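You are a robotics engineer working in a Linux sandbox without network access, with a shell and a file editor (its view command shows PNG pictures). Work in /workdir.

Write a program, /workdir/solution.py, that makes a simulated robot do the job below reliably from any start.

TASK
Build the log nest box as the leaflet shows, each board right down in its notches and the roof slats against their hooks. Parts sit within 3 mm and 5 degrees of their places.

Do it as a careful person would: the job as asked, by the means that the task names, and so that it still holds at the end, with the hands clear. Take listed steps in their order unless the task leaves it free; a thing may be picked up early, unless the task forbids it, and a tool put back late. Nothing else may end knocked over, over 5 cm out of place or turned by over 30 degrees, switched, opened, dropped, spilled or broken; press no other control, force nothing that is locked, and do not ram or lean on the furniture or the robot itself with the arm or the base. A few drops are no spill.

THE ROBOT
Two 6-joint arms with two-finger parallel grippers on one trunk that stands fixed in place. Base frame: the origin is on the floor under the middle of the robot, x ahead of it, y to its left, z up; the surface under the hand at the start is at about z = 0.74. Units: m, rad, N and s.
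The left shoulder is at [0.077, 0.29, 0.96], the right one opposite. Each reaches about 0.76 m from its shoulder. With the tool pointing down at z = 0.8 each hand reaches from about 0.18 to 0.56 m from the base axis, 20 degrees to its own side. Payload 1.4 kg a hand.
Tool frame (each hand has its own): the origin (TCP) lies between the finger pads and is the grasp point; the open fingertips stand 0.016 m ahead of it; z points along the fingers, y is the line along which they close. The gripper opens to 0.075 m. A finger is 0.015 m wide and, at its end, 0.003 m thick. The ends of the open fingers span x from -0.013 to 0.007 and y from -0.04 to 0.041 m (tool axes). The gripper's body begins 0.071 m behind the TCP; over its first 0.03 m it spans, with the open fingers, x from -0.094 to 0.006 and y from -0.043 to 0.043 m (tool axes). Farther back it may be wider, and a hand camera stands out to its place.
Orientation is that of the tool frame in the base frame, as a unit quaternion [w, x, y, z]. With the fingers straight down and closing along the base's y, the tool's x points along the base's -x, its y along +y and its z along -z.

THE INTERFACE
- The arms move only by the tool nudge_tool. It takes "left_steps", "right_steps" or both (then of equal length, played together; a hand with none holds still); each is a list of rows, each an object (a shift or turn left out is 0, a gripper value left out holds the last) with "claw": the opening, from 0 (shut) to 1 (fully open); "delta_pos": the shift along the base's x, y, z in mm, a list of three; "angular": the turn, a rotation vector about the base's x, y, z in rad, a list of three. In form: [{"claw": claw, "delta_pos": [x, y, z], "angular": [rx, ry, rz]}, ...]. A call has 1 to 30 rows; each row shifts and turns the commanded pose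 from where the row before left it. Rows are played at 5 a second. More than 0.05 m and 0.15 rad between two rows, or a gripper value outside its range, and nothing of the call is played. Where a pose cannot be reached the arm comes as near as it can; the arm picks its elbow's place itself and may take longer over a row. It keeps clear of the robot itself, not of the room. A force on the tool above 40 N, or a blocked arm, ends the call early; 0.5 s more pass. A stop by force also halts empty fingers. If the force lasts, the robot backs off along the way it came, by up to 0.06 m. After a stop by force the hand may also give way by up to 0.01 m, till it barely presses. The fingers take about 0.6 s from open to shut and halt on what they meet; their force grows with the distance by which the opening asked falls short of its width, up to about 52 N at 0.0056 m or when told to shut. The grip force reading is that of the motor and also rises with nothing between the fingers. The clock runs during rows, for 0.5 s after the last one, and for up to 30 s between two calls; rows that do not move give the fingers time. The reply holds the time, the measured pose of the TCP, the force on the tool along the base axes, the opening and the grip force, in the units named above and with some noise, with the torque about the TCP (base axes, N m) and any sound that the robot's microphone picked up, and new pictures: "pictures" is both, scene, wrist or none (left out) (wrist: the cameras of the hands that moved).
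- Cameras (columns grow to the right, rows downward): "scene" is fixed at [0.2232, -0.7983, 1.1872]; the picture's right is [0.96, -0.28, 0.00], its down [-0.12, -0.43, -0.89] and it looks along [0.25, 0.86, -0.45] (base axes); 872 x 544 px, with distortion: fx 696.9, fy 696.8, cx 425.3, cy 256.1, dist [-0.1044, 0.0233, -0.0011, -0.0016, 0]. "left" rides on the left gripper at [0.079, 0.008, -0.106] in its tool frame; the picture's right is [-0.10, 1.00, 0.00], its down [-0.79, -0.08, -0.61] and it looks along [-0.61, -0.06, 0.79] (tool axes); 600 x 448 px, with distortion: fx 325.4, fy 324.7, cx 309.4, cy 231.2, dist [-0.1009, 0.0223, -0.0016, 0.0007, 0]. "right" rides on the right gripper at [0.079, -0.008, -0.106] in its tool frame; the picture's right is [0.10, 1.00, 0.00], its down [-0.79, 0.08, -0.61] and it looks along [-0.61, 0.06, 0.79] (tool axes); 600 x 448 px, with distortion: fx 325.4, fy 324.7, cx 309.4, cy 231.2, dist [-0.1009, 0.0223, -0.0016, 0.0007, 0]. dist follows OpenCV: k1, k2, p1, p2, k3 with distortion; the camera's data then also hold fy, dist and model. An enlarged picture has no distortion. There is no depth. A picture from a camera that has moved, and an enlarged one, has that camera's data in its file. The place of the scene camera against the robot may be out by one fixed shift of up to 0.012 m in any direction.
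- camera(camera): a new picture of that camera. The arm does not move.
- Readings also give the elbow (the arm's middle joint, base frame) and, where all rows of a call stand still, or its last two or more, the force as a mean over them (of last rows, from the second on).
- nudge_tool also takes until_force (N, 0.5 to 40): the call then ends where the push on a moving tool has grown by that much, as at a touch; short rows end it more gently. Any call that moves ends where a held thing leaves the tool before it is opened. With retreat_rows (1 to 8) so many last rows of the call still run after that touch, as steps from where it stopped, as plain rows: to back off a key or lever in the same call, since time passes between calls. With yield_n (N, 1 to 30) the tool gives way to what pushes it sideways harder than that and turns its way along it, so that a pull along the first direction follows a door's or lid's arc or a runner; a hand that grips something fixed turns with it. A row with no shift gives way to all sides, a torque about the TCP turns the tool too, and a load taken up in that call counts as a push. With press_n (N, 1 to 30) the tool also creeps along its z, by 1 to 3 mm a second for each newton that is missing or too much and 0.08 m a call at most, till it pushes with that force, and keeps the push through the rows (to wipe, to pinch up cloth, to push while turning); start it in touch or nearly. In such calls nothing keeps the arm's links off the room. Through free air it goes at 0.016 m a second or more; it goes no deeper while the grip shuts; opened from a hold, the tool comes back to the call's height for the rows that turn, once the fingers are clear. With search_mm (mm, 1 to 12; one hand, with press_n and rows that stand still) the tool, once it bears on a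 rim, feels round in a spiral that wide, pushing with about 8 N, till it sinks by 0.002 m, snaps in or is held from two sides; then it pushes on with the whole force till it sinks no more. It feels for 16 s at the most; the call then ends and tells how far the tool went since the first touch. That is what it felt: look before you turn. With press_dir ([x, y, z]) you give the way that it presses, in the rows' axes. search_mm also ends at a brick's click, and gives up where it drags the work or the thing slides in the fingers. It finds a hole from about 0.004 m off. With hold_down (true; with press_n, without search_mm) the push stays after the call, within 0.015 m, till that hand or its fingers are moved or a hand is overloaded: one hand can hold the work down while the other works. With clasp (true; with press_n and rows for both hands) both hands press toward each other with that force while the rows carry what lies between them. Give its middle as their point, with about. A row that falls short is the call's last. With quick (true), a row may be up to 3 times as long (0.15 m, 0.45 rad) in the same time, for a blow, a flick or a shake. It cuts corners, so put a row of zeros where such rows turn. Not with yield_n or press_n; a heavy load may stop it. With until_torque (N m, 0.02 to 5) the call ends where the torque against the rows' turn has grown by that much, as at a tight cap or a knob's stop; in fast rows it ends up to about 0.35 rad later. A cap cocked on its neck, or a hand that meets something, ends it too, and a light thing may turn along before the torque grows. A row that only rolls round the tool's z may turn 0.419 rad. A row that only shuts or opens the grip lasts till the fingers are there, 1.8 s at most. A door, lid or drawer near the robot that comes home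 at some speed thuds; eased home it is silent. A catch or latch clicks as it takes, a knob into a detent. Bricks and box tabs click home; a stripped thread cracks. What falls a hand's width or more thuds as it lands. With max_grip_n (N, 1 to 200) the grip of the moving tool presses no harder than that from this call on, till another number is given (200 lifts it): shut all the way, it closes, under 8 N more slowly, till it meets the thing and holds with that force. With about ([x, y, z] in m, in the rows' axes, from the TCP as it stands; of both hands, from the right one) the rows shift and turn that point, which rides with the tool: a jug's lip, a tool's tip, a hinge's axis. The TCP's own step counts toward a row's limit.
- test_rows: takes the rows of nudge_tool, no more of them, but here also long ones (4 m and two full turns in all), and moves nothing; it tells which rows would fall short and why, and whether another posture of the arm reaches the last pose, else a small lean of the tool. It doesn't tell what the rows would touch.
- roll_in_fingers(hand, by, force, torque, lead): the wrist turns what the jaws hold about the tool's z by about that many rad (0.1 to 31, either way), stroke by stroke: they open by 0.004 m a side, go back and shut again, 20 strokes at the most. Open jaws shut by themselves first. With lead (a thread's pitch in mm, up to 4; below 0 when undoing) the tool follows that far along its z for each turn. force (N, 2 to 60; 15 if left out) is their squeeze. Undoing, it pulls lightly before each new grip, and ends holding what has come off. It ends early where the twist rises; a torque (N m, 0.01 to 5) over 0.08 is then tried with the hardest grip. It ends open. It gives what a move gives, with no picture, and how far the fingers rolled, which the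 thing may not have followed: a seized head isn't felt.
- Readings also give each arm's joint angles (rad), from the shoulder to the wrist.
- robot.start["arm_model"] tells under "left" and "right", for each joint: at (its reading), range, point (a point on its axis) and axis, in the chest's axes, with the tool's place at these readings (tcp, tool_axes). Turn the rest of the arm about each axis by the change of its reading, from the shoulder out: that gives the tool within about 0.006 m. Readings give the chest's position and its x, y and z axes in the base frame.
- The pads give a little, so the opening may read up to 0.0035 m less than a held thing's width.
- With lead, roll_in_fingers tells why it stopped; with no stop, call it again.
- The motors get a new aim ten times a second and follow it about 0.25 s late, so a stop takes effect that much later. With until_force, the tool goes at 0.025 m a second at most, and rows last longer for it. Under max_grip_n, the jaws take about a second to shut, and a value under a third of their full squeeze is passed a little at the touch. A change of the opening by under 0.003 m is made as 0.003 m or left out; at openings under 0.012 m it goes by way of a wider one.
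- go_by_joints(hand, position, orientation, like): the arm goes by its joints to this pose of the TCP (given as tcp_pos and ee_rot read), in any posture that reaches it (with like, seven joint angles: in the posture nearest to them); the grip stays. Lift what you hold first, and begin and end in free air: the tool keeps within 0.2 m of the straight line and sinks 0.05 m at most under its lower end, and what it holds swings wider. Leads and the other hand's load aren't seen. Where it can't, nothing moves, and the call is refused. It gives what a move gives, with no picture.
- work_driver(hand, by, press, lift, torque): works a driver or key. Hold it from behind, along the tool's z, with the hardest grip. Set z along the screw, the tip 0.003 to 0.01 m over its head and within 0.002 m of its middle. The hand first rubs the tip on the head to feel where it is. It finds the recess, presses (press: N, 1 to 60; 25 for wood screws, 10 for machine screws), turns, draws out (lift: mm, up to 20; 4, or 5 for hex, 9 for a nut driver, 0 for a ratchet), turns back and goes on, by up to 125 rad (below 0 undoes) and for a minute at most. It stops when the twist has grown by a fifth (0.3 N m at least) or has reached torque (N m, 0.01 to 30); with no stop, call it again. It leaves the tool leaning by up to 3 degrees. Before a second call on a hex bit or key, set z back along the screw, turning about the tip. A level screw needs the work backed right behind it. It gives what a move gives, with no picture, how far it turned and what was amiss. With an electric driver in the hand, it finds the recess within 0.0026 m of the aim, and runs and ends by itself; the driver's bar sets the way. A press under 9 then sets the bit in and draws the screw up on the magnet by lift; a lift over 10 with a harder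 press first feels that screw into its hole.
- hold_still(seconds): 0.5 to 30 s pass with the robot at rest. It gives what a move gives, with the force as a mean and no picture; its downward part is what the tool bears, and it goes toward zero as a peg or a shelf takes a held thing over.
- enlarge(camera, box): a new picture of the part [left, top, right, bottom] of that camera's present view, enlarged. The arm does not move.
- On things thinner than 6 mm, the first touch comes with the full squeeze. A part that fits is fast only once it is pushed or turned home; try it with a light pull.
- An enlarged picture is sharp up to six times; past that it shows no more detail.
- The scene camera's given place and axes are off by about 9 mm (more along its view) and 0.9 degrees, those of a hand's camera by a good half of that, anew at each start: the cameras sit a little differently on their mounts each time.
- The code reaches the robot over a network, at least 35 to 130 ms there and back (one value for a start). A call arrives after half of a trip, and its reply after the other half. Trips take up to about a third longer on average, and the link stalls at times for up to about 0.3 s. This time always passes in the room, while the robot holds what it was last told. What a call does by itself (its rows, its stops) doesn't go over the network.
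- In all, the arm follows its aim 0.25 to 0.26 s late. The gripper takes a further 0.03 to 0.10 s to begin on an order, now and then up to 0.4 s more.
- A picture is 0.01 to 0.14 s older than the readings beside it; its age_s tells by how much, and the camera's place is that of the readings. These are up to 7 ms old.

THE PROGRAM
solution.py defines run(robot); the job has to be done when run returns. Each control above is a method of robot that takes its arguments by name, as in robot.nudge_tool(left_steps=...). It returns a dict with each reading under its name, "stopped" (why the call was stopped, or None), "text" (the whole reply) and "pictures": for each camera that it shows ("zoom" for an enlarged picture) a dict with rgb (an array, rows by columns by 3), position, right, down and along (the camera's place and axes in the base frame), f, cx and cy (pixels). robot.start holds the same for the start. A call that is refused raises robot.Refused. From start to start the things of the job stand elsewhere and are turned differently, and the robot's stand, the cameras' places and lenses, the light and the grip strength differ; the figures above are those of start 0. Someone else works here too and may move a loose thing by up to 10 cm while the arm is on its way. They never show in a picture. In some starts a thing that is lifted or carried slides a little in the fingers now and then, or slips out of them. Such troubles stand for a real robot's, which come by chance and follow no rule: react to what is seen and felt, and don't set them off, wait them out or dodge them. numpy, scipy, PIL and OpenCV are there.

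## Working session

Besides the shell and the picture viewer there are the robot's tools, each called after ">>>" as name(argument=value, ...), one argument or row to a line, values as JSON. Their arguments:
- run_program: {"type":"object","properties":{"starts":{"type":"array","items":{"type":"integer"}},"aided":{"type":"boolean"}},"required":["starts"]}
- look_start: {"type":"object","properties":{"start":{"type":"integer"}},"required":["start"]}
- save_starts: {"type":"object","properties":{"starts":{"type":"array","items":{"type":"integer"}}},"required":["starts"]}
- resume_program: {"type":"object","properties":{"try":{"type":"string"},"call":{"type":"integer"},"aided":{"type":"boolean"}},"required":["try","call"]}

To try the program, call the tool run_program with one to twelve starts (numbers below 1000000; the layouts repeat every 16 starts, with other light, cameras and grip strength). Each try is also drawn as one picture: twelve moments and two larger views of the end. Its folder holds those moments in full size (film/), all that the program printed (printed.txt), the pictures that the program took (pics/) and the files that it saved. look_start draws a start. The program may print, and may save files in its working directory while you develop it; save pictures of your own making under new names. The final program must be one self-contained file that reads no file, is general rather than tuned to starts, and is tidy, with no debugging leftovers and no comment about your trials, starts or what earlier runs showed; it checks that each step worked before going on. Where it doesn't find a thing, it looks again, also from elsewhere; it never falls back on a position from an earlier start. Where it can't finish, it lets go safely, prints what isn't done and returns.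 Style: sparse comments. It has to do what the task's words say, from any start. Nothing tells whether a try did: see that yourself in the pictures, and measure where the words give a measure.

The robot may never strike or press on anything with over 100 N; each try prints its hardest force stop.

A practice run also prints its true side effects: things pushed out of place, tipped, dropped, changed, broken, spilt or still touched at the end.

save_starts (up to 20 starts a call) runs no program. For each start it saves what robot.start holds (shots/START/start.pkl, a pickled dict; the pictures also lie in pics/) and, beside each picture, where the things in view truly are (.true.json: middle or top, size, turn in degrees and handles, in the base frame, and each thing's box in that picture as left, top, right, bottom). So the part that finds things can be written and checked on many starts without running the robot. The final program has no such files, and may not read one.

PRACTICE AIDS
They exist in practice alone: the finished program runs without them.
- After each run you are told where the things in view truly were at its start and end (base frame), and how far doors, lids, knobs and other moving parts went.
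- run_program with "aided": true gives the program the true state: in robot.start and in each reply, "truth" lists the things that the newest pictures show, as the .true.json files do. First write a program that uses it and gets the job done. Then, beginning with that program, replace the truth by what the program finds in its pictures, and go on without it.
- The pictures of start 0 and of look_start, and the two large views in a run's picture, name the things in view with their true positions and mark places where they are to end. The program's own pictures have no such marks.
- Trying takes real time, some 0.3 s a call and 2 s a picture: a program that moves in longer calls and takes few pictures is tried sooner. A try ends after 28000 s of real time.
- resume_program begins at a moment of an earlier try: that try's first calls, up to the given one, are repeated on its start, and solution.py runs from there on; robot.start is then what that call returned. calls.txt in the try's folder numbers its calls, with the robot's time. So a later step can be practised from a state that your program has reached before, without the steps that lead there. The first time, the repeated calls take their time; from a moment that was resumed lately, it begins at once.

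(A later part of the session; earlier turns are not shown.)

```bash
cd /workdir && cat src/f_bench.py
```

```text
# ---------------------------------------------------------------- finding and following the parts

ON_MAT, ANYHOW = scatter((30, 30, 0.3), (0.25, 0.25, 15)), scatter((30, 30, 8), (6, 6, 15))

CELL, CORNER, SPAN = 0.005, np.array([0.1, -0.45]), (120, 180)
CELLS = np.c_[CORNER + CELL * (np.indices(SPAN).reshape(2, -1).T + 0.5), np.full(np.prod(SPAN), MAT)]


def covered(area, shape, poses):
    points = np.kron([[1], [1.06]], shape.skin) @ poses[:, :2, :3].transpose(0, 2, 1) + poses[:, None, :2, 3]
    return area[tuple(((points - CORNER) / CELL).astype(int).clip(0, np.subtract(SPAN, 1)).T)].mean(0)


class Bench:
    """The parts that have been seen, kept up to date from the hands' cameras."""

    def __init__(self, robot):
        self.belief = Belief()
        self.arms = [Arm(robot, side, self.belief) for side in ("left", "right")]
        self.votes, self.site, self.last_lost = np.zeros(len(CELLS)), np.eye(4), None

    @property
    def parts(self):
        return [t for t in self.belief.sizes if isinstance(t, Body) and t.shape in KIT]

    def other(self, arm):
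        return self.arms[arm is self.arms[0]]

    def surroundings(self, view):
        return self.parts + [self.other(view.camera.parent).hand]

    def attach(self, part, parent, local, covariance):
        """From now on the part rides on this parent, or on nothing."""
        self.belief.drop(part)
        part.parent, part.local = parent, local
        self.belief.add(part, covariance)
        self.belief.refresh()

    def family(self, body):
        return [body] + [p for p in self.parts if p.parent is body]

    def fit(self, view, bodies, others):
        """Fits camera and bodies to the picture without yet believing it; returns their covariance."""
        means, covariance, _ = self.belief.prior([view.camera] + bodies)
        return solve(view, bodies, others, means, covariance)

    def align(self, view, bodies, others, move_camera):
        """A coarse search, for when the bodies may show many pixels from where they are expected."""
        edges = Edges(view, bodies, others)
        if not len(edges.owner):
            return
        lead = bodies[np.bincount(edges.owner, edges.weight).argmax()]
        covariance = self.belief.between(lead, view.camera)
        reach = np.sqrt(np.trace(covariance[:3, :3]) + 0.003 * np.trace(covariance[3:, 3:]))
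        if reach * view.f / norm(lead.T[:3, 3] - view.eye) > 4:
            motion = likeliest_motion(edges, lead.T, covariance)
            riding = [p for p in self.parts if p.parent is view.camera.parent]
            for thing in [view.camera] + riding if move_camera else bodies:
                thing.T = (inv(motion) if move_camera else motion) @ thing.T

    def see_fingers(self, view):
        """Finds where the camera really sits on its hand."""
        hand, arm = view.hand, view.camera.parent
        fingers, view.hand = self.belief.add(Body(hand, arm.T, arm), scatter(0.3, 0.1)), None
        self.align(view, [fingers], [], True)
        covariance = self.fit(view, [fingers], [])
        if Edges(view, [fingers]).agreement()[0] > 0.5:
            self.belief.absorb([view.camera, fingers], covariance)
        self.belief.drop(fingers)
        self.belief.refresh()
        view.hand = hand

    def follow(self, view):
        """Fits the known parts to a picture. Returns those it confirms and those it contradicts."""
        parts, others, doubted = self.parts, self.surroundings(view), []
        due = Edges(view, parts, others).tally()[0] if parts else []
        seen = [p for p, d in zip(parts, due) if d > 4]
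        while seen:
            self.belief.refresh()
            fixed = [p for p in seen if not isinstance(p.parent, Arm)]
            for group in [fixed] + [[p] for p in seen if p not in fixed or p.parent and self.belief.spread(p) > 0.003]:
                if group:
                    self.align(view, group, others, group is fixed)
            covariance = self.fit(view, seen, others)
            leads = [p.parent if p.buried else p for p in seen]
            due, shown = np.array(Edges(view, seen, others).tally()) @ [[a is b for a in leads] for b in leads]
            if DEBUG: VERBOSE and DEBUG('  follow', *['%s %.0f/%.0f' % (p.shape.name[-5:], s, d) for p, d, s in zip(seen, due, shown)])
            poor = [s < 0.35 * d or s < 0.6 * d and purity(view, self.family(p), others) < 0.35 for p, d, s in zip(leads, due, shown)]
            if not any(poor):
                self.belief.absorb([view.camera] + seen, covariance)
                for part, gain in zip(seen, shown - 0.5 * due):
                    part.trust = min(part.trust + gain, 100)
                break
            doubted += [p for p, bad, d in zip(leads, poor, due) if bad and d > 15]
            seen = [p for p, bad in zip(seen, poor) if not bad]
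        self.belief.refresh()
        return seen, list(dict.fromkeys(doubted))

    def refind(self, view, part):
        """Looks for a part near where it was thought to be, then farther off."""
        family, others, before = self.family(part), self.surroundings(view), self.belief.P.copy()
        if isinstance(part.parent, Arm):
            spreads = [scatter((k, 0.5, k), (1, 1.5 * k, 1)) for k in (5, 12)]
        elif part.shape is FLOOR:
            spreads = [scatter((k, k, 0.1), (0.1, 0.1, 6)) for k in (8, 35)]
        else:
            spreads = [scatter(7, 6)]
        for spread in spreads:
            self.belief.blur(part, spread)
            self.align(view, family, others, False)
            covariance = self.fit(view, family, others)
            due, shown = np.sum(Edges(view, family, others).tally(), 1)
            if DEBUG: DEBUG('  refind', part.shape.name, part.T, shown, due)
            if shown > 0.6 * due + 3 and purity(view, family, others) > 0.5:
                self.belief.absorb([view.camera] + family, covariance)
                return True
            self.belief.P = before.copy()
            self.belief.refresh()
        return False

    def rate(self, view, body, others):
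        """How far the picture speaks for a fitted body; nothing if it speaks against it."""
        edges = Edges(view, [body], others)
        (whole, ends), pure = edges.agreement(), purity(view, [body], others)
        if DEBUG: VERBOSE and DEBUG('  rate', body.shape.name, body.T, whole, ends, pure, edges.weight.sum())
        return (whole * pure - 0.4) * edges.weight.sum() * (whole > 0.6 and ends > 0.42 and pure > 0.7), whole * pure

    def try_out(self, view, shape, T, rest):
        """Fits a guessed part, on the mat if that will do, else at any height. Keeps it if the picture bears it out."""
        flat, trials = level(*T[:2, 3], MAT, heading(T @ inv(rest))) @ rest, []
        rivals = [p for p in self.parts if overlap(Body(shape, T), p)]
        others = [p for p in self.parts if p not in rivals]
        if any(p.shape is shape or p.parent for p in rivals):
            return False
        for covariance, handicap in ((ON_MAT, 1.0), (ANYHOW, 0.85)):
            body = self.belief.add(Body(shape, flat), covariance)
            body.T = T
            self.fit(view, [body], others)
            fitted = self.fit(view, [body], others)
            rating, share = self.rate(view, body, others)
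            rivals = [p for p in self.parts if p is not body and overlap(body, p)]
            if rating > sum(p.trust for p in rivals) and not any(p.parent for p in rivals):
                trials.append((rating * handicap, covariance, body.T, view.camera.T, fitted, rivals))
            self.belief.drop(body)
            self.belief.refresh()
            if not 0.25 < share < 0.8:
                break
        if trials:
            rating, covariance, T, camera, fitted, rivals = max(trials, key=lambda t: t[0])
            body = self.belief.add(Body(shape, flat), covariance)
            body.T, body.trust, view.camera.T = T, rating, camera
            self.belief.absorb([view.camera, body], fitted)
            if DEBUG: DEBUG('found', shape.name, body.T, rating, len(rivals))
            for rival in rivals:
                self.forget(rival)
        return bool(trials)

    def forget(self, part):
        if DEBUG: DEBUG('lost', part.shape.name, part.T)
        self.last_lost = part.T[:3, 3]
        for body in self.family(part):
            self.belief.drop(body)

    def unexplained(self, view, segment):
        """The tones beside a straight edge, unless known parts or the hand account for it."""
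        across = np.diff(segment, axis=0)[0, ::-1] * [1, -1]
        pixels = np.linspace(*segment, 7)[1:-1, None] + np.outer((-3, 3), across / norm(across))
        hit = cast(view.eye, view.rays(pixels.reshape(-1, 2)), self.parts + view.riders)[1].reshape(5, 2) >= 0
        return np.median(view.lookup(pixels), 0)[hit.mean(0) < 0.5] if hit.any(1).mean() < 0.7 else np.zeros((0, 3))

    def guesses(self, view, shapes):
        """Likely poses of parts on the straight edges that no known part explains, best first."""
        found, slides = [], np.arange(-0.066, 0.067, 0.003)
        for segment in view.segments:
            spot = view.ground(view.rays(segment.mean(0)), MAT + 0.02)
            if not (0.1 < spot[0] < 0.75 and abs(spot[1]) < 0.65) or norm(spot - view.eye) > 0.6:
                continue
            tones = self.unexplained(view, segment)
            for shape, rest in [(s, rest) for s in shapes if s.like(tones).any() for rest in s.rests]:
                for T, along in resting_guesses(view, segment, shape, rest, MAT):
                    moves = np.outer(slides, along)[:, None]
                    cover = view.patches[shape][view.halved(apply(T, shape.skin[::3]) + moves)].mean(1)
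                    if cover.max() > 0.55:
                        edges = Edges(view, [Body(shape, T)], spacing=9.0)
                        scores = edges.scores(edges.points() + moves) * cover * (edges.weight.sum() > 10)
                        T = pose(moves[scores.argmax(), 0]) @ T
                        if view.frames(shape, T):
                            found.append((scores.max(), shape, T, rest, segment))
        return sorted(found, key=lambda g: -g[0])

    def discover(self, view, shapes):
        """Adds the parts of these shapes that the picture shows and that are not known yet."""
        camera, failed = view.camera.T, []
        for score, shape, T, rest, segment in self.guesses(view, shapes):
            if score < 0.12 or len(failed) > 12:
                break
            again = any(r is rest and norm(T[:3, 3] - p) < 0.012 for r, p in failed)
            if again or not len(self.unexplained(view, segment)):
                continue
            if not self.try_out(view, shape, T, rest):
                failed.append((rest, T[:3, 3]))
            elif norm(rotvec(view.camera.T @ inv(camera))) > DEG:
                return self.discover(view, shapes)

    def missing(self):
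        return [s for s in KIT if sum(p.shape is s and p.trust > 15 for p in self.parts) < s.count]

    def prune(self):
        """Forgets what was barely seen, and the least trusted of a kind that there are too many of."""
        for shape in KIT:
            ranked = sorted((p for p in self.parts if p.shape is shape), key=lambda p: (not p.parent, -p.trust))
            for rank, part in enumerate(ranked):
                if not part.parent and (rank >= shape.count or part.trust < 15):
                    self.forget(part)

    def chart(self, view):
        """Notes where the picture shows bare mat."""
        pixels, depth = view.project(CELLS)
        shown = np.flatnonzero(view.inside(pixels) & (depth > 0) & (np.linalg.norm(CELLS - view.eye, axis=1) < 0.45))
        shown = shown[cast(view.eye, CELLS[shown] - view.eye, self.surroundings(view) + view.riders)[1] < 0]
        if len(shown):
            patch = view.lookup(pixels[shown][:, None] + 3.0 * (np.indices((3, 3)).reshape(2, -1).T - 1)) @ SHADE
            bare = np.all(np.abs(patch.mean(1)) < [0.9, 0.035, 0.035], 1) & (np.ptp(patch[..., 0], axis=1) < 0.14)
            weight = np.minimum((0.3 / depth[shown]) ** 2, 3)
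            self.votes[shown] = self.votes[shown] * 0.85 ** weight + np.where(bare, weight, -weight)

    def bare(self, part, poses):
        """The share of a part's outline that would be over bare mat at each of these poses."""
        away = part.shape.distance(apply(inv(part.T), CELLS + 0.005 * Z)).reshape(SPAN) + (part.T[2, 2] < math.cos(DEG))
        free = (self.votes.reshape(SPAN) > 0) | (away < 0.002)
        free |= (cv2.morphologyEx(free.astype(np.uint8), cv2.MORPH_CLOSE, np.ones((3, 3))) > 0) & (away < 0.012)
        return covered(free, part.shape, poses)

    def on_mat(self, part, poses):
        """The same for the mat with its racks."""
        mat = cv2.morphologyEx((self.votes > 0).reshape(SPAN).astype(np.uint8), cv2.MORPH_OPEN, np.ones((2, 2)))
        if mat.any():
            cv2.fillConvexPoly(mat, cv2.convexHull(cv2.findNonZero(mat)), 1)
        return covered(mat, part.shape, poses)

    def watch(self, arm, part):
        """Takes an enlarged picture of one part from afar. Returns whether it shows where the part is."""
        arm.flex(0.1, 0.03)
        view = arm.view(part.T[:3, 3] - 0.01 * Z)
        seen, doubted = self.follow(view)
        return part in seen or part in doubted and self.refind(view, part)

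    def look(self, arm, search=False, fingers=False):
        """Takes a picture and brings all up to date. Returns the parts that it confirms."""
        view = arm.view()
        if fingers:
            self.see_fingers(view)
        seen, doubted = self.follow(view)
        for part in doubted:
            if part in self.parts and self.refind(view, part):
                seen += self.family(part)
            elif part.parent or len(self.family(part)) > 1:
                part.doubts += 1
            else:
                self.forget(part)
                search = True
        for part in seen:
            part.doubts = 0
        if search:
            self.discover(view, KIT if fingers else self.missing())
        self.chart(view)
        return seen
```

```bash
cd /workdir && cat src/g_plan.py
```

```text
# ---------------------------------------------------------------- the house, and ways to take hold of its parts

Slot = collections.namedtuple("Slot", "shape local stage spare", defaults=[0.0])
Grasp = collections.namedtuple("Grasp", "tool width opening cost")
Hold = collections.namedtuple("Hold", "arm grasp twin")

LEANS = {0: 0.1, -10: 0.0, -20: 0.1, -30: 0.4, -38: 0.9, 10: 0.5, 20: 1.0, 30: 1.6}
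HOVER, HANDOVER, HOPELESS = 0.045, 6.0, 40.0


def make_slots():
    """Where the parts belong on the floor, in the leaflet's order."""
    slots = []
    for k in range(5):
        board = shift(y=52 * MM, z=(34.8 + 20 * k) * MM)
        slots += [Slot(BOARD, turn(Z * (90 * (k + 1) + side) * DEG) @ board, k) for side in (0, 180)]
    slots += [Slot(GABLE, shift(y=side * MM, z=115 * MM), 5) for side in (52, -52)]
    for stage, up, spare in ((6, 19, 3.5), (7, 57, 7)):
        slat = shift(72 * MM, 0, 132 * MM) @ turn(Y * 35 * DEG) @ shift(-up * MM) @ turn(Z * 90 * DEG)
        slots += [Slot(SLAT, turn(Z * side * DEG) @ slat, stage, spare * MM) for side in (0, 180)]
    return slots + [Slot(RIDGE, shift(z=159.8 * MM) @ turn(Z * 90 * DEG), 8)]


def make_grasps(width, places, margins, rolls=(0,), yaws=(0,), leans=LEANS, cost=0.0, rank=0.2):
    """Grasps with the fingertips at (x, y, z) mm, in a part's axes rolled about its length, at various leans of the hand."""
    tip = shift(-1.5 * MM, 0, -16 * MM)
    return [Grasp(turn(X * roll * DEG) @ pose(np.array(place) * MM) @ turn(Z * yaw * DEG) @ DOWN @ turn(Y * lean * DEG) @ tip,
                  width * MM, min(width + margin, 75) * MM, cost + LEANS[lean] + rank * k + (margins[0] - margin) * 0.08)
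            for (k, place), margin, roll, yaw, lean in itertools.product(enumerate(places), margins, rolls, yaws, leans)]


def make_pickups():
    """Grasps that are good only for lifting a part, however it lies, and passing it to the other hand."""
    pick, both = functools.partial(make_grasps, cost=0.5, rank=0), (0, 180)
    ears = [(x, y, -3) for y in (17, -21) for x in (65.25, -65.25)]
    ends = functools.partial(make_grasps, leans=(-30, -38), cost=0.5, rank=0)
    return {
        FLOOR: [],
        BOARD: (ends(12, [(-56, 0, -5)], (22,)) + pick(39.5, [(x, 0, -4) for x in (36, -36, 65, -65)], (18, 10), [-90])
                + pick(13.5, ears[:2], (9,), [-90], [90], (0, 10, 20, 30), cost=1.5)
                + pick(13.5, ears[2:], (9,), [-90], [90], (-20, -30, -38), cost=1.5)),
        GABLE: ends(12, [(-52, 0, 13)], (22,)) + pick(62.8, [(9, -31.4, -4), (-9, -31.4, -4)], (12,), [-90], both),
        SLAT: ends(38, [(-56, 0, -1)], (18, 9)) + pick(38, [(x, 0, -8) for x in (40, -40, 62, -62)], (18, 9), [180]),
        RIDGE: (ends(42, [(-56, 0, 24)], (18,)) + pick(12.5, [(x, -31, 10) for x in (40, -40, 62, -62)], (16,), [-90], both)
                + pick(12, [(36, 0, -16), (-36, 0, -16)], (20,), [180])),
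    }


SLOTS = make_slots()
GRASPS = {
    FLOOR: make_grasps(12, [(x, y, 17.5) for x in (-15, 10) for y in (52, -52)], (20,)),
    BOARD: make_grasps(12, [(-15, 0, -3), (0, 0, -3), (-30, 0, -3), (15, 0, -3)], (22,)),
    GABLE: make_grasps(12, [(-27, 0, 20), (24, 0, 20), (-38, 0, 16)], (22,)),
    SLAT: make_grasps(38, [(-15, 0, -1.5), (0, 0, -1.5), (-32, 0, -1.5), (15, 0, -1.5)], (18, 9)),
    RIDGE: make_grasps(42, [(-15, 0, 24.5), (0, 0, 24.5), (-32, 0, 24.5), (20, 0, 24.5)], (18, 9)),
}
PICKUPS = {shape: GRASPS[shape] + more for shape, more in make_pickups().items()}


def tool_poses(shape, T, grasps):
    """The tool's pose for every twin pose of a part and every grasp."""
    return T[..., None, None, :, :] @ shape.twins[:, None] @ np.array([g.tool for g in grasps])


def raised(T, height):
    """Tool poses backed off as nearly upward as the fingers can slide along what lies between them."""
    away = Z - T[..., :3, 1] * T[..., 2:3, 1]
    T = T.copy()
    T[..., :3, 3] += height * away / (np.linalg.norm(away, axis=-1, keepdims=True) + 1e-9)
    return T


def backed(T, way):
    return T @ shift(z=-way)


def lowest(shape, poses):
    return (poses[..., 2, :3] @ shape.corners.T).min(-1) + poses[..., 2, 3]


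def overreach(shape, poses):
    """How far a shape goes into the space behind the mat, where the leaflet leans."""
    return np.maximum(-lowest(shape, turn(Y * 63 * DEG) @ shift(-0.57, 0, -MAT) @ poses), 0)


def room_for(arm, hand, tools, obstacles):
    """How far the hand and the forearm stay from the obstacles at each of these poses."""
    room, forearm = clearance(hand, tools, obstacles), arm.chain.forearm(tools)
    for body in obstacles:
        points = apply(inv(body.T), forearm.reshape(-1, 3))
        room = np.minimum(room, body.shape.distance(points).reshape(forearm.shape[:2]).min(0) - 0.04)
    # The robot guards its trunk by its readings, not by where the hand truly is.
    return np.minimum(room, clearance(hand, arm.chain.forward(arm.joints_for(tools)[0]), [Body(TRUNK, np.eye(4))]))


def strain(arm, tools, least=0.003):
    """What it costs the arm to come down to each of these tool poses, for all that its reach says."""
    slack = np.minimum(arm.slack(tools), arm.slack(raised(tools, HOVER)) + 0.002)
    cost = 40 * np.maximum(0.025 - slack, 0) + arm.reluctance(tools)
    return np.where((slack > least) & (tools[..., 2, 2] < -0.5), cost, np.inf)


def crowding(arm, gap, tools, obstacles, ground=MAT):
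    """The same for the room around the hand."""
    hand, way = make_hand(round(gap / MM)), np.concatenate([raised(tools, h) for h in (0, 0.02, HOVER)])
    room = room_for(arm, hand, way, obstacles).reshape(3, -1).min(0)
    cost = 120 * np.maximum(0.012 - room, 0) + 30 * overreach(hand, tools)
    return np.where((room > 0.003) & (lowest(hand, tools) > ground - 0.002), cost, np.inf)


def reach_costs(arm, shape, T, table=GRASPS, least=0.003):
    return np.array([g.cost for g in table[shape]]) + strain(arm, tool_poses(shape, T, table[shape]), least)


def grasp_costs(arm, shape, T, obstacles, table=GRASPS):
    """What each twin pose and grasp of a part at T costs this arm."""
    costs, tools = reach_costs(arm, shape, T, table), tool_poses(shape, T, table[shape])
    openings = np.array([g.opening for g in table[shape]])
    for gap in set(openings):
        which = np.isfinite(costs) & (openings == gap)
        if which.any():
            costs[which] += crowding(arm, gap, tools[which], obstacles, min(lowest(shape, T), MAT))
    return costs


def transfer_costs(picks, places):
    """The cost of bringing each part to each slot, from each arm's costs by grasp at both ends."""
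    direct = [(a[:, None, :b.shape[-1]] + b[..., None, :, :]).min(-1) for a, b in zip(picks, places)]
    passed = np.min(picks, (0, -1))[:, None] + np.min(places, (0, -1))[..., None, :] + HANDOVER
    return np.minimum(np.min(direct + [passed], 0), HOPELESS)


def site_costs(arms, sites, parts):
    """How awkward the building would be with the floor at each of these sites."""
    total = np.zeros(len(sites))
    for shape in (BOARD, GABLE, SLAT, RIDGE):
        some = [p for p in parts if p.shape is shape]
        if not some:
            continue
        slots = sites[:, None] @ np.array([s.local for s in SLOTS if s.shape is shape])
        picks = [np.array([grasp_costs(arm, shape, p.T, [], PICKUPS).min(0) for p in some]) for arm in arms]
        chunks = np.array_split(slots, 1 + len(slots) // 40)
        places = [np.concatenate([reach_costs(arm, shape, c, least=0.008).min(-2) for c in chunks]) for arm in arms]
        total += [c[linear_sum_assignment(c)].sum() for c in transfer_costs(picks, places)]
        total += HOPELESS * np.isinf(np.min(places, (0, 3))).sum(1)
        for part in some:
            points = apply(part.T, np.outer((-0.05, 0, 0.05), X))[None] - sites[:, None, :3, 3]
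            room = np.linalg.norm(np.maximum(np.abs(points @ sites[:, :3, :2]) - FLOOR.high[:2], 0), axis=2).min(1)
            total += 8 * (np.maximum((0.045 if shape is BOARD else 0.075) - room, 0) / 0.025) ** 2
    return total


def find_meeting(giver, taker, shape, local, wishes, obstacles):
    """Where one hand can pass a part that it holds at `local` to the other: the cost, its pose there, and the new hold."""
    grasps, costs = GRASPS[shape], np.tile(wishes, (len(shape.twins), 1))
    meets, usable = tool_poses(shape, local, grasps), np.isfinite(costs)
    hand = make_hand(round(grasps[0].opening / MM))
    theirs = [Body(make_hand(round(giver.gap / MM) + 15), backed(np.eye(4), way)) for way in (0, HOVER)]
    apart = np.min([clearance(hand, backed(meets[usable], way), theirs) for way in (0, HOVER)], 0)
    costs[usable] += np.where(apart > 0.018, 200 * (0.03 - apart), np.inf)

    spots = RANDOM.uniform([0.3, -0.12, 0.92], [0.48, 0.12, 1.1], (6000, 3))
    poses = pose(spots, Rotation.from_quat(RANDOM.standard_normal((len(spots), 4))).as_matrix())
    poses = poses[giver.slack(poses) > 0.025]
    options = []
    for twin, g in zip(*np.unravel_index(np.argsort(costs, None)[:24], costs.shape)):
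        ends = [(giver, poses), (taker, poses @ meets[twin, g])]
        slack = np.min([arm.slack(backed(T, way)) for arm, T in ends for way in (0, HOVER)], 0)
        total = costs[twin, g] + 25 * np.maximum(0.07 - slack, 0) + sum(T[:, 2, 2] + 1 + arm.reluctance(T) for arm, T in ends)
        options += [(total[k], twin, g, k) for k in np.flatnonzero((slack > 0.025) & np.isfinite(total))]
    for cost, twin, g, k in sorted(options)[:150]:
        mine, yours = (np.array([T, backed(T, 2 * HOVER)]) for T in (poses[k], poses[k] @ meets[twin, g]))
        room = [room_for(giver, hand, mine, obstacles + taker.bodies(yours[0])[1:]), clearance(shape, mine @ local, obstacles),
                room_for(taker, hand, yours, obstacles + giver.bodies(mine[0])[1:])]
        if np.min(room) > 0.025 and lowest(hand, np.r_[mine, yours]).min() > MAT + 0.08:
            return cost, poses[k], Hold(taker, grasps[g], shape.twins[twin])
    return np.inf, None, None


def viewpoints(arm, spot, distances, tilts, count):
    """Random tool poses from which the camera looks at a spot past the fingers."""
    R = Rotation.from_euler("ZYZ", RANDOM.uniform(*zip((-math.pi, math.pi), tilts, (-math.pi, math.pi)), (count, 3))).as_matrix()
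    eyes = spot + RANDOM.uniform(*distances, (count, 1)) * R[:, :, 2]
    return pose(eyes, R) @ DOWN @ turn(X * -18 * DEG) @ inv(arm.camera.local)


def best_viewpoint(arm, tools, costs, obstacles):
    hand, costs = make_hand(75), costs + arm.reluctance(tools) + 0.15 * np.linalg.norm(arm.joints_for(tools)[0] - arm.q, axis=1)
    free = (arm.slack(tools) > 0.012) & (lowest(hand, tools) > MAT + 0.1) & (overreach(hand, tools) == 0)
    usable = np.flatnonzero(free & np.isfinite(costs))
    usable = usable[np.argsort(costs[usable])[:80]]
    usable = usable[room_for(arm, hand, tools[usable], obstacles) > 0.025] if len(usable) else usable
    return (costs[usable[0]], tools[usable[0]]) if len(usable) else (np.inf, None)


def find_vantage(arm, spot, distance, obstacles):
    """The cost of looking steeply down on a spot, and the tool's pose for it."""
    tools = viewpoints(arm, spot, (distance, 1.5 * distance), (0, 0.8), 3000)
    back = (tools @ arm.camera.local)[:, :3, 3] - spot
    ranges = np.linalg.norm(back, axis=1)
    return best_viewpoint(arm, tools, 2 * np.arccos(back[:, 2] / ranges) ** 2 + 2 * ranges / distance, obstacles)


def find_outlook(arm, points, obstacles):
    """A tool pose, well off to the arm's own side, from which the camera sees all these points at a low angle."""
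    spot = points.mean(0)
    tools = np.concatenate([[arm.T], viewpoints(arm, spot, (0.3, 0.54), (0.85, 1.3), 20000)])
    cameras = tools @ arm.camera.local
    rays, back = (points - cameras[:, None, :3, 3]) @ cameras[:, :3, :3], cameras[:, :3, 3] - spot
    framed = np.all(np.abs(rays[..., :2] + [0, 0.35] * rays[..., 2:]) < [0.85, 0.32] * rays[..., 2:], (1, 2))
    aside = arm.sign * (tools[:, 1, 3] - spot[1])
    costs = 25 * (back[:, 2] / np.linalg.norm(back, axis=1) - 0.4) ** 2 + 15 * np.maximum(0.34 - aside, 0)
    costs += 25 * np.maximum(0.06 - arm.slack(tools), 0)
    costs[0] -= 2
    return best_viewpoint(arm, tools, np.where(framed & (aside > 0.12), costs, np.inf), obstacles)[1]


def find_route(arm, goal, hand, obstacles, tries=0):
    """Stations on a short way to the goal that keeps the hand and what it holds clear of everything."""
    def room(poses):
        space, low = room_for(arm, hand, poses, obstacles), lowest(hand, poses)
        if arm.held:
            carried = poses @ arm.held.local
            space = np.minimum(space, clearance(arm.held.shape, carried, obstacles))
            low = np.minimum(low, lowest(arm.held.shape, carried))
        return space, low

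    def clear(i, j):
        poses = arm.poses_for(np.linspace(joints[i], joints[j], 2 + int(lengths[i, j] * 2.5)))
        gone = np.linalg.norm((poses[:, None] - ends)[..., :2, :] @ [0.06, 0, 0, 1], axis=2)
        space, low = room(poses)
        return (np.all(space > np.minimum(0.022, (end_space - 0.002 + 0.3 * gone).min(1)))
                and np.all(low > np.minimum(MAT + 0.07, (end_low - 0.004 + 0.5 * gone).min(1))))

    ends = np.array([arm.T, goal])
    end_space, end_low = room(ends)
    nodes = [away(T, way) for T in ends for way in (0.03, 0.06, 0.1) for away in (raised, backed)]
    for share, lift, pull, tilt in RANDOM.uniform([-0.6, 0.02, -0.03, -0.1], [1.6, 0.2, 0.12, 0.6], (160 + 100 * tries, 4)):
        T = arm.poses_for(np.clip([1 - share, share], 0, 1) @ arm.joints_for(ends)[0])
        out = (T[:3, 3] - arm.chain.point[0]) * [1, 1, 0]
        jitter = tries * RANDOM.standard_normal(6) * [0.015, 0.015, 0.015, 0.08, 0.08, 0.15]
        nodes.append(nudged(T, np.r_[lift * Z - pull * out / norm(out), tilt * np.cross(out, Z) / norm(out)] + jitter))
    nodes = np.array(nodes)
    nodes = np.concatenate([ends, nodes[arm.slack(nodes, 0.002) > 0.004]])
    nodes = nodes[room(nodes)[0] >= min(0.02, end_space.min())][:76]
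    joints = arm.joints_for(nodes)[0]
    lengths = 1 + np.linalg.norm((joints[:, None] - joints) * [10, 9, 8, 6, 6, 5], axis=2)
    checked = set()
    for _ in range(300):
        before = shortest_path(lengths, indices=1, return_predecessors=True)[1]
        if before[0] < 0:
            break
        path = [0]
        while path[-1] != 1:
            path.append(before[path[-1]])
        blocked = next((leg for leg in zip(path, path[1:]) if leg not in checked and (checked.add(leg) or not clear(*leg))), None)
        if blocked is None:
            return nodes[path[1:]]
        lengths[blocked] = lengths[blocked[::-1]] = np.inf
    if tries < 4:
        return find_route(arm, goal, hand, obstacles, tries + 1)
    raise Slipped(f"no clear way for the {arm.side} hand")
```

```bash
cd /workdir && cat src/h_build.py
```

```text
# ---------------------------------------------------------------- the job

ENTRY, PATIENCE = 0.027, 14
LOOKOUTS = [(0.30, 0.12, 0.97, -25, 0), (0.42, 0.16, 0.97, -40, -10), (0.44, 0.36, 0.97, 20, -10), (0.26, 0.36, 0.97, 0, 0)]
REST = (0.22, 0.5, 0.97, 45, 0)
SPOTS = [np.array([x, y, MAT]) for x in (0.27, 0.42, 0.57) for y in np.arange(-0.42, 0.43, 0.14)]
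NEARBY = np.array(list(itertools.product(np.arange(-3, 4) * 0.7 * MM, repeat=2)))


def stance(arm, x, y, z, yaw, lean):
    return level(x, arm.sign * y, z, arm.sign * yaw * DEG) @ DOWN @ turn(Y * lean * DEG)


def misfit(part, slot):
    """How a part on the floor is off its slot, in the slot's axes, and the twin pose that it is nearest to."""
    errors = [difference(inv(slot.local) @ part.local @ twin, np.eye(4)) for twin in part.shape.twins]
    k = np.argmin([norm(e[3:]) for e in errors])
    return errors[k], part.shape.twins[k]


def sits(part, slot):
    error = misfit(part, slot)[0]
    return part.fitted and part.shape is slot.shape and norm(error[:3]) < 0.006 and norm(error[3:]) < 5 * DEG


@contextlib.contextmanager
def attempt(arm, tool):
    """Makes the arm reluctant to go for this tool pose again if what follows fails."""
    try:
        yield
    except Slipped:
        arm.setbacks.append(tool)
        raise


class Builder:
    def __init__(self, robot):
        self.robot, self.bench = robot, Bench(robot)
        self.arms, self.belief, self.look = self.bench.arms, self.bench.belief, self.bench.look

    @property
    def floor(self):
        return max((p for p in self.bench.parts if p.shape is FLOOR), key=lambda p: p.trust, default=None)

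    def sitting(self, slot):
        return next((p for p in self.bench.family(self.floor)[1:] if sits(p, slot)), None) if self.floor else None

    def open_slots(self):
        return [slot for slot in SLOTS if not self.sitting(slot)]

    def loose(self):
        placed = [self.sitting(slot) for slot in SLOTS]
        return [p for p in self.bench.parts if p.shape is not FLOOR and p not in placed and p.trust > 15]

    def obstacles(self, *apart):
        return [p for p in self.bench.parts if not isinstance(p.parent, Arm) and p not in apart]

    def walls(self):
        return [self.floor] + [p for p in self.bench.family(self.floor) if p.fitted and p.shape is not SLAT]

    def coming(self, shape, stages=9):
        """What will have been added to the house, within so many stages, before a part of this shape has its turn."""
        slots = list(itertools.takewhile(lambda s: s.shape is not shape, self.open_slots())) if self.floor else []
        return [Body(s.shape, self.floor.T @ s.local) for s in slots if s.stage < slots[0].stage + stages and shape is not FLOOR]

    # ------------------------------------------------------------ going and looking

    def travel(self, arm, goal, gap=None):
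        hand, other = make_hand(round(max(arm.gap, gap or 0) / MM)), self.bench.other(arm)
        obstacles = self.obstacles() + other.bodies(other.T) + [other.held] * bool(other.held)
        stopped = arm.move(*find_route(arm, goal, hand, obstacles), gap=gap)
        if arm.held:
            self.belief.blur(arm.held, scatter((2, 0.1, 2), (0.3, 3, 0.2)))
            self.check_hold(arm)
        if stopped:
            raise Slipped(f"the {arm.side} arm was stopped: {stopped}")

    def park(self, arm):
        if norm(arm.T[:3, 3] - stance(arm, *REST)[:3, 3]) > 0.03:
            self.travel(arm, stance(arm, *REST))

    def make_way(self, arm, *places):
        """Parks the other arm unless it is well to its own side of these places."""
        other = self.bench.other(arm)
        if any(other.sign * (other.T[1, 3] - T[1, 3]) < 0.22 for T in places):
            self.park(other)

    def watch(self, arm, part):
        """Looks at a part that one hand works on with the other hand's camera, which shows what the first cannot: depth."""
        other, points = self.bench.other(arm), apply(part.T, part.shape.corners)
        tool = find_outlook(other, points, self.obstacles() + arm.bodies(arm.T))
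        if tool is None:
            return False
        if norm(tool - other.T) > 0:
            if DEBUG: DEBUG('  outlook', tool)
            try:
                self.travel(other, tool, 0.075)
            except Slipped:
                other.setbacks.append(tool)
                return False
        before = part.T
        seen = self.bench.watch(other, part)
        if DEBUG: DEBUG('  watch', seen, difference(inv(before) @ part.T, np.eye(4)) / np.repeat([MM, DEG], 3))
        return seen

    def survey(self):
        for arm in self.arms:
            self.look(arm, fingers=True)
        for arm in self.arms:
            self.park(self.bench.other(arm))
            for lookout in LOOKOUTS:
                with contextlib.suppress(Slipped):
                    self.travel(arm, stance(arm, *lookout))
                self.look(arm, search=True, fingers=True)
        self.bench.prune()
        self.bench.last_lost = np.array([0.6, 0, MAT])
        if DEBUG: DEBUG('survey', *[s.name for s in self.bench.missing()])

    def inspect(self, spot):
        """Looks at a spot from close by with the hand that is better placed for it."""
        for distance in (0.23, 0.33):
            views = [find_vantage(arm, spot, distance, self.obstacles()) + (arm,) for arm in self.arms]
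            _, tool, arm = min(views, key=lambda v: v[0] + 3 * bool(v[2].held))
            if DEBUG: DEBUG('inspect', spot / MM, arm.side, tool)
            if tool is not None:
                self.park(self.bench.other(arm))
                self.travel(arm, tool, None if arm.held else 0.075)
                self.look(arm, search=True)
                return

    def search(self):
        """Looks over the table until no part is missing, beginning where one was lost."""
        first, self.bench.last_lost = self.bench.last_lost, None
        spots = SPOTS if first is None else [np.r_[first[:2], MAT]] + sorted(SPOTS, key=lambda s: norm(s - first))
        for spot in spots:
            if not self.bench.missing():
                break
            self.inspect(spot)
        self.bench.prune()
        self.bench.last_lost = None

    # ------------------------------------------------------------ taking and letting go

    def check_hold(self, arm):
        if arm.gap < arm.width - 0.005:
            part, arm.held = arm.held, None
            self.bench.forget(part)
            raise Slipped(f"a {part.shape.name} slipped out of the {arm.side} hand")

    def grasp(self, hold, part, away):
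        """Goes to a part, looks at it once more, and shuts the fingers on it."""
        arm, grasp, twin = hold
        planned = part.T @ twin @ grasp.tool
        with attempt(arm, planned):
            self.travel(arm, away(planned, HOVER), grasp.opening)
        seen = self.look(arm)
        tool = part.T @ twin @ grasp.tool
        if DEBUG: DEBUG('take', arm.side, part.shape.name, part.T, 'tool', tool, 'moved', difference(tool, planned)[:3] / MM)
        with attempt(arm, tool):
            if part not in seen:
                raise Slipped(f"the {part.shape.name} is not where it was")
        if norm(difference(tool, planned)[:3]) > 0.012:
            raise Slipped(f"the {part.shape.name} has moved")
        with attempt(arm, tool):
            arm.glide(away(tool, 0.03), away(tool, -0.001))
            if arm.miss(tool) > 0.002 or part.shape is SLAT or part.T[2, 2] < 0.9:
                arm.allow_for_lag(0.8, 1)
                arm.glide(tool)
            error = difference(inv(arm.T) @ part.T @ twin, inv(grasp.tool))
            if arm.miss(tool) < 0.005:
                arm.grip(0)
            if DEBUG: DEBUG('  gap', arm.gap / MM, error[:3] / MM, error[3:] / DEG)
            if not -0.004 < arm.gap - grasp.width < 0.003:
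                arm.grip(grasp.opening)
                arm.glide(away(tool, HOVER))
                raise Slipped(f"the fingers missed the {part.shape.name}")
        local = nudged(inv(grasp.tool), error * [1, 0, 1, 0.3, 1, 0])
        self.bench.attach(part, arm, local, scatter((1.5, 0.3, 1.5), (1, 1.5, 0.4)))
        arm.held, arm.width, part.doubts, part.fitted = part, arm.gap, 0, False

    def take(self, hold, part):
        self.make_way(hold.arm, part.T)
        self.grasp(hold, part, raised)
        hold.arm.glide(raised(hold.arm.T, HOVER + 0.002))
        self.check_hold(hold.arm)

    def hand_over(self, giver, wishes):
        part, taker = giver.held, self.bench.other(giver)
        self.look(giver)
        _, tool, hold = find_meeting(giver, taker, part.shape, part.local, wishes, self.obstacles())
        if hold is None:
            raise Slipped(f"the hands cannot pass the {part.shape.name}")
        with attempt(giver, tool):
            self.travel(giver, tool)
            self.look(giver)
            self.grasp(hold, part, backed)
        giver.held = None
        giver.grip(giver.width + 0.009)
        giver.glide(backed(giver.T, 1.5 * HOVER))
        self.belief.blur(part, scatter((2, 0.1, 2), (0.3, 3, 0.2)))
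        self.park(giver)

    def release(self, arm, parent, margin, covariance):
        part, arm.held = arm.held, None
        self.bench.attach(part, parent, inv(parent.T) @ part.T if parent else part.T, covariance)
        arm.grip(arm.width + margin)
        arm.glide(raised(arm.T, HOVER))
        return part

    def set_down(self, arm, T):
        """Stands what the hand holds on the mat."""
        self.make_way(arm, T)
        with attempt(arm, T @ inv(arm.held.local)):
            self.travel(arm, raised(T @ inv(arm.held.local), HOVER))
        self.look(arm)
        tool = T @ inv(arm.held.local)
        arm.glide(raised(tool, 0.015))
        arm.glide(raised(tool, -0.003), step=0.006)
        self.check_hold(arm)
        part = self.release(arm, None, 0.016, scatter((4, 4, 2), (1.5, 1.5, 2)))
        self.look(arm)
        if DEBUG: DEBUG('set down', part.T, T)

    def put_aside(self, arm, urge=4):
        """Lays what the hand holds on a free part of the mat, with some urge to be within reach of the other hand."""
        part, other, obstacles = arm.held, self.bench.other(arm), self.obstacles() + self.coming(arm.held.shape)
        sites = sites_on_mat(np.arange(0.27, 0.5, 0.025), np.arange(-0.3, 0.31, 0.025), np.arange(0, 360, 20))
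        poses = (sites[:, None, None] @ np.array(part.shape.rests)[:, None] @ part.shape.twins).reshape(-1, 4, 4)
        tools = poses @ inv(part.local)
        costs = strain(arm, tools, 0.008) + 4 * (tools[:, 2, 2] + 1) + 5 * np.abs(poses[:, 1, 3])
        poses, tools, costs = (a[np.isfinite(costs)] for a in (poses, tools, costs))
        costs += 25 * (1 - self.bench.bare(part, poses)) + 25 * (1 - self.bench.on_mat(part, poses))
        some = np.flatnonzero(clearance(part.shape, poses, obstacles) > 0.015)
        some = some[np.argsort(costs[some])]
        some, options = np.r_[some[:300], RANDOM.permutation(some[300:])[:600]], []
        if len(some):
            costs[some] += crowding(arm, arm.width + 0.02, tools[some], obstacles)
            theirs = reach_costs(other, part.shape, poses[some], PICKUPS).min((1, 2))
            options = [(costs[k] + min(grasp_costs(other, part.shape, poses[k], obstacles, PICKUPS).min(), urge), k)
                       for k in some[np.argsort(costs[some] + np.minimum(theirs, urge))[:30]]]
        if not options or np.isinf(min(options)[0]):
            raise Slipped(f"there is no room to lay the {part.shape.name} down")
        self.set_down(arm, poses[min(options)[1]])

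    def site_floor(self):
        """Moves the floor to where both arms can build on it, unless it lies well enough."""
        floor = self.floor
        sites = sites_on_mat(np.arange(0.27, 0.5, 0.01), np.arange(-0.12, 0.13, 0.01), np.arange(0, 180, 7.5))
        clutter = 1500 * (1 - np.concatenate([self.bench.bare(floor, some) for some in np.array_split(sites, 20)]))
        some = np.argsort(clutter + RANDOM.uniform(0, 3, len(sites)))[:400]
        some = some[clearance(FLOOR, sites[some], self.obstacles(floor)) > 0.008]
        sites = np.concatenate([[floor.T], sites[some]])
        picks = [grasp_costs(arm, FLOOR, floor.T, self.obstacles(floor)) for arm in self.arms]
        places = [reach_costs(arm, FLOOR, sites) for arm in self.arms]
        ways = np.array([a[:, None] + b[:, None] for a, b in zip(picks, places)]).swapaxes(0, 1)
        askew = floor.T[2, 2] < math.cos(1.3 * DEG)
        costs = site_costs(self.arms, sites, self.loose()) + np.r_[20 * askew, 4 + clutter[some] + 0.5 * ways[1:].min((1, 2, 3, 4))]
        best = costs.argmin()
        if DEBUG: DEBUG('sites', len(sites), floor.T, costs[0], sites[best], costs[best])
        if best:
            a, pick, place, g = np.unravel_index(ways[best].argmin(), ways[best].shape)
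            self.take(Hold(self.arms[a], GRASPS[FLOOR][g], FLOOR.twins[pick]), floor)
            self.set_down(self.arms[a], sites[best] @ FLOOR.twins[place])
        self.bench.site = sites[best] @ FLOOR.twins[place] if best else floor.T

    # ------------------------------------------------------------ fitting parts into the house

    def supports(self, slot):
        """The two parts that a slot's part rests on, each with the slot that it sits in."""
        return [(self.sitting(s), s) for s in SLOTS if s.stage == min(slot.stage - 1, 5) and self.sitting(s)]

    def seat(self, slot):
        """The slot's pose, following the play in the notches of the parts under it."""
        moved = np.zeros((2, 3))
        for part, below in self.supports(slot):
            end = int((inv(slot.local) @ below.local)[0, 3] > 0)
            joint = np.array([0.104 * end - 0.052, 0, -0.015 * (slot.shape is BOARD)])
            moved[end] = apply(inv(slot.local) @ part.local @ misfit(part, below)[1] @ inv(below.local) @ slot.local, joint) - joint
        along, across = moved.mean(0)[:2] * [0.4 if slot.shape is SLAT else 1, 1]
        return self.floor.T @ slot.local @ level(along, across, 0, (moved[1, 1] - moved[0, 1]) / 0.104)

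    def look_after_touch(self, arm, part, slot):
        self.belief.blur(self.floor, scatter((1, 1, 0), (0, 0, 0.5)))
        for part, _ in self.supports(slot):
            self.belief.blur(part, spun(part.local) @ scatter((0.3, 0.4, 0.2), (0.8, 0.1, 0.2)) @ spun(part.local).T)
        if arm.held:
            self.check_hold(arm)
            self.belief.blur(arm.held, scatter((1, 0.1, 1), (0.3, 1.5, 0.2)))
        floor = self.floor
        arm.flex(1, 0.4)
        self.look(arm)
        if floor is not self.floor:
            raise Slipped("the floor is not where it was")
        self.watch(arm, part)

    def verify(self, part, slot):
        """Marks a part as fitted if it lies in its seat; looks again from elsewhere before saying that it does not."""
        for again in range(3):
            if again:
                self.belief.blur(part, scatter(2.5, 2))
                self.inspect(part.T[:3, 3] + RANDOM.uniform(-0.03, 0.03, 3))
            off = difference(inv(self.seat(slot)) @ part.T @ misfit(part, slot)[1], np.eye(4)) + [0, 0, 1.5 * MM, 0, 0, 0]
            if DEBUG: again and DEBUG('  again', off[:3] / MM, off[3:] / DEG, part.doubts)
            part.fitted = not part.doubts and bool(np.all(np.abs(off) < [0.003, 0.0025, 0.0037, 4 * DEG, 2 * DEG, 2 * DEG]))
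            if part.fitted:
                return
        raise Slipped(f"the {part.shape.name} does not sit right")

    def placing_costs(self, arm, slot):
        """For each twin pose of the held part."""
        tools = self.floor.T @ slot.local @ arm.held.shape.twins @ inv(arm.held.local)
        return strain(arm, tools, -0.003) + np.minimum(crowding(arm, arm.width + 0.009, tools, self.walls()), 10)

    def place(self, arm, slot):
        part, floor = arm.held, self.floor
        twin = part.shape.twins[self.placing_costs(arm, slot).argmin()]

        def seat():
            return self.seat(slot) @ shift(y=slot.spare) @ twin @ shift(0.4 * MM)

        def tool(height, aside=(0, 0)):
            return raised(seat() @ shift(*aside) @ inv(part.local), height)

        self.make_way(arm, tool(0))
        with attempt(arm, tool(0)):
            self.travel(arm, tool(HOVER))
            self.look(arm)
            self.belief.blur(part, scatter((3, 0.1, 3), (0.3, 3, 0.2)))
            self.watch(arm, part)
            if floor is self.floor and not floor.doubts and not part.doubts:
                arm.glide(tool(ENTRY))
            seen = self.look(arm)
            self.check_hold(arm)
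            if DEBUG: self.floor and DEBUG('  entry', part in seen, floor in seen, 'off', difference(inv(seat()) @ part.T, np.eye(4))[:3] / MM)
            if part not in seen or floor.doubts or floor is not self.floor:
                raise Slipped(f"the {part.shape.name} or the house is not where it should be")
            arm.allow_for_lag(0.6)
            arm.glide(tool(ENTRY - 0.005), tool(-0.007), step=0.008)
            misses = []
            while True:
                self.look_after_touch(arm, part, slot)
                off = difference(inv(seat()) @ part.T, np.eye(4))
                if DEBUG: DEBUG('  down', off[:3] / MM, off[3:] / DEG, 'play', (inv(floor.T @ slot.local) @ self.seat(slot))[:2, 3] / MM)
                if off[2] + 0.05 * abs(off[4]) < 0.003:
                    break
                misses.append(off[:2])
                if len(misses) > 10:
                    arm.glide(tool(HOVER))
                    raise Slipped(f"the {part.shape.name} would not go down")
                aside = min(NEARBY, key=lambda a: (norm(a) / 0.0015) ** 2 + sum(2.5 * 0.5 ** (norm(a - m) / MM) ** 2 for m in misses))
                arm.allow_for_lag(0.9)
                above = tool(off[2] + 0.05 * abs(off[4]) + 0.009, aside)
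                arm.glide(above, above, above, tool(-0.007, aside), step=0.008)
        lean = (part.T - floor.T @ slot.local)[:3, 3] * [1, 1, 0]
        if part.shape is not SLAT and norm(lean) > 0.0008:
            if DEBUG: DEBUG('  square', lean @ (floor.T @ slot.local)[:3, :3] / MM)
            arm.trim = np.zeros(6)
            upright = raised(pose(-lean * (1 + 0.003 / norm(lean))) @ arm.T, 0.0)
            arm.glide(upright, upright)
        self.release(arm, floor, 0.009 if part.shape is SLAT else 0.016, scatter(1.2, 1.2))
        if part.shape is SLAT:
            part.local = nudged(part.local, np.r_[-(slot.spare + off[1] * twin[1, 1]) * slot.local[:3, 1], 0, 0, 0])
            self.belief.blur(part, spun(slot.local) @ scatter((0, 3, 0), 0) @ spun(slot.local).T)
        self.look_after_touch(arm, part, slot)
        if DEBUG: DEBUG('  placed', misfit(part, slot)[0][:3] / MM, misfit(part, slot)[0][3:] / DEG, part.doubts, floor.T)
        self.verify(part, slot)
        for lower, _ in self.supports(slot):
            lower.buried = True

    def choose(self, slots):
        """The next slot to fill, the part for it, and each arm's costs of picking and placing it."""
        slots = [s for s in slots if s.shape is slots[0].shape]
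        shape, stage, floor = slots[0].shape, slots[0].stage, self.floor
        parts = [p for p in self.loose() if p.shape is shape]
        picks = [np.array([grasp_costs(arm, shape, p.T, self.obstacles(p), PICKUPS) for p in parts]) for arm in self.arms]
        places = [np.array([grasp_costs(arm, shape, floor.T @ s.local, self.walls()) if s.stage == stage
                            else reach_costs(arm, shape, floor.T @ s.local) for s in slots]) for arm in self.arms]
        near = np.array([max(0.4 - norm(p.T[:2, 3] - floor.T[:2, 3]), 0) + 9 * (p.parent is floor) for p in parts])
        costs = transfer_costs([c.min(1) for c in picks], [c.min(1) for c in places])
        pairs = zip(*linear_sum_assignment(costs + np.outer(near, [2 * s.stage - 20 for s in slots])))
        pairs = [(i, j) for i, j in pairs if slots[j].stage == stage and costs[i, j] < HOPELESS]
        if not pairs:
            self.inspect(RANDOM.choice(parts).T[:3, 3])
            raise Slipped(f"no {shape.name} can be brought to its place")
        i, j = max(pairs, key=lambda pair: near[pair[0]])
        if DEBUG: DEBUG('choose', shape.name, stage, costs[i, j])
        return slots[j], parts[i], [c[i] for c in picks], [c[j].min(0) for c in places]

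    def fill(self, slot, part, picks, places):
        """Brings a part to its slot with one hand, by way of the other hand, or at first only to where that one can reach it."""
        grasps, picks, count = PICKUPS[part.shape], np.array(picks), len(GRASPS[part.shape])
        wishes = np.minimum(places[::-1], [g.cost + 2 * HANDOVER for g in GRASPS[part.shape]])
        costs = picks + 2 * HANDOVER
        costs[..., :count] = np.minimum(costs[..., :count], picks[..., :count] + np.array(places)[:, None])
        costs[..., count:] = np.inf
        for a, twin, g in zip(*np.unravel_index(np.argsort(np.where(np.isinf(costs), picks, np.inf), None)[:16], costs.shape)):
            if g >= count and picks[a, twin, g] + HANDOVER < costs.min():
                meeting = find_meeting(self.arms[a], self.arms[1 - a], part.shape, inv(grasps[g].tool), wishes[a], self.obstacles(part))
                costs[a, twin, g] = picks[a, twin, g] + HANDOVER + 0.5 * meeting[0]
        a, twin, g = np.unravel_index(costs.argmin(), costs.shape)
        if np.isinf(costs.min()):
            raise Slipped(f"neither hand can take the {part.shape.name}")
        arm = self.arms[a]
        self.take(Hold(arm, grasps[g], part.shape.twins[twin]), part)
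        if g >= count:
            self.hand_over(arm, wishes[a])
            arm = self.bench.other(arm)
        if g >= count or np.isfinite(places[a][g]):
            self.deliver(arm, [slot])
        else:
            self.put_aside(arm, HOPELESS if np.isinf(places[a].min()) else 4)

    def deliver(self, arm, slots):
        """Fits the held part into one of these slots if the hand can, else lays it down."""
        costs = [self.placing_costs(arm, s).min() if s.shape is arm.held.shape else np.inf for s in slots]
        if min(costs, default=np.inf) < 9:
            self.place(arm, slots[np.argmin(costs)])
        else:
            self.put_aside(arm)

    def rescue(self):
        """Moves a part that the growing house is about to put out of reach. Returns whether there was one."""
        for part in self.loose():
            coming = self.coming(part.shape, 1)
            if coming and norm(part.T[:2, 3] - self.floor.T[:2, 3]) < 0.24:
                now, later = ([grasp_costs(arm, part.shape, part.T, self.obstacles(part) + more, PICKUPS) for arm in self.arms]
                              for more in ([], coming))
                if np.min(later) > max(np.min(now) + 0.5, 3.2):
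                    if DEBUG: DEBUG('rescue', part.shape.name, np.min(now))
                    a, twin, g = np.unravel_index(np.argmin(now), np.shape(now))
                    self.take(Hold(self.arms[a], PICKUPS[part.shape][g], part.shape.twins[twin]), part)
                    self.put_aside(self.arms[a])
                    return True
        return False

    def step(self):
        holding, slots = [arm for arm in self.arms if arm.held], self.open_slots()
        doubted = [p for p in self.obstacles() if p.doubts and not p.buried]
        if doubted:
            self.inspect(self.bench.family(doubted[0])[-1].T[:3, 3])
            if doubted[0].doubts > 3 and doubted[0].parent:
                self.bench.forget(doubted[0])
        elif holding:
            self.deliver(holding[0], [s for s in slots if s.stage == slots[0].stage and self.floor])
        elif self.bench.last_lost is not None or not slots:
            self.search()
        elif not self.floor or not any(p.shape is slots[0].shape for p in self.loose()):
            self.search()
            if not self.floor or not any(p.shape is slots[0].shape for p in self.loose()):
                raise Slipped(f"no {slots[0].shape.name if self.floor else FLOOR.name} was found")
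        elif len(slots) == len(SLOTS) and norm(difference(self.floor.T, self.bench.site) * [1, 1, 1, 0.5, 0.5, 0.05]) > 0.012:
            self.site_floor()
        elif not self.rescue():
            self.fill(*self.choose(slots))

    def whole(self):
        """Whether every part is in its place, once the house has been looked over from two sides."""
        for side in (-1, 1):
            if not self.open_slots():
                self.inspect(apply(self.floor.T, [0.03 * side, 0, 0.15]))
        if DEBUG: self.open_slots() or DEBUG('end', *[misfit(self.sitting(s), s)[0][:3] / MM for s in SLOTS[10:]])
        return not self.open_slots() and not any(p.doubts for p in self.bench.family(self.floor) if not p.buried)

    def build(self):
        """Works on until the house is whole, or until many steps in a row have not brought it further."""
        fewest, patience = len(SLOTS), PATIENCE
        while patience:
            patience -= 1
            try:
                if self.whole():
                    return
                self.step()
            except (Slipped, self.robot.Refused) as trouble:
                if DEBUG: DEBUG('TROUBLE', trouble)
                print(trouble)
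            if len(self.open_slots()) < fewest:
                fewest, patience = len(self.open_slots()), PATIENCE

    def wind_up(self):
        """Lays down what is still held, takes the hands away and tells what is left undone."""
        for arm in sorted(self.arms, key=lambda a: bool(a.held)):
            for action in [self.put_aside] * 3 + [self.park] * 2:
                with contextlib.suppress(Slipped, self.robot.Refused):
                    if arm.held or action == self.park:
                        action(arm)
        left = collections.Counter(slot.shape.name for slot in self.open_slots())
        print("Not in place: " + ", ".join(f"{n} {name}" for name, n in left.items()) if left else "The nest box is built.")


def run(robot):
    builder = Builder(robot)
    try:
        builder.survey()
        builder.build()
    finally:
        builder.wind_up()
```

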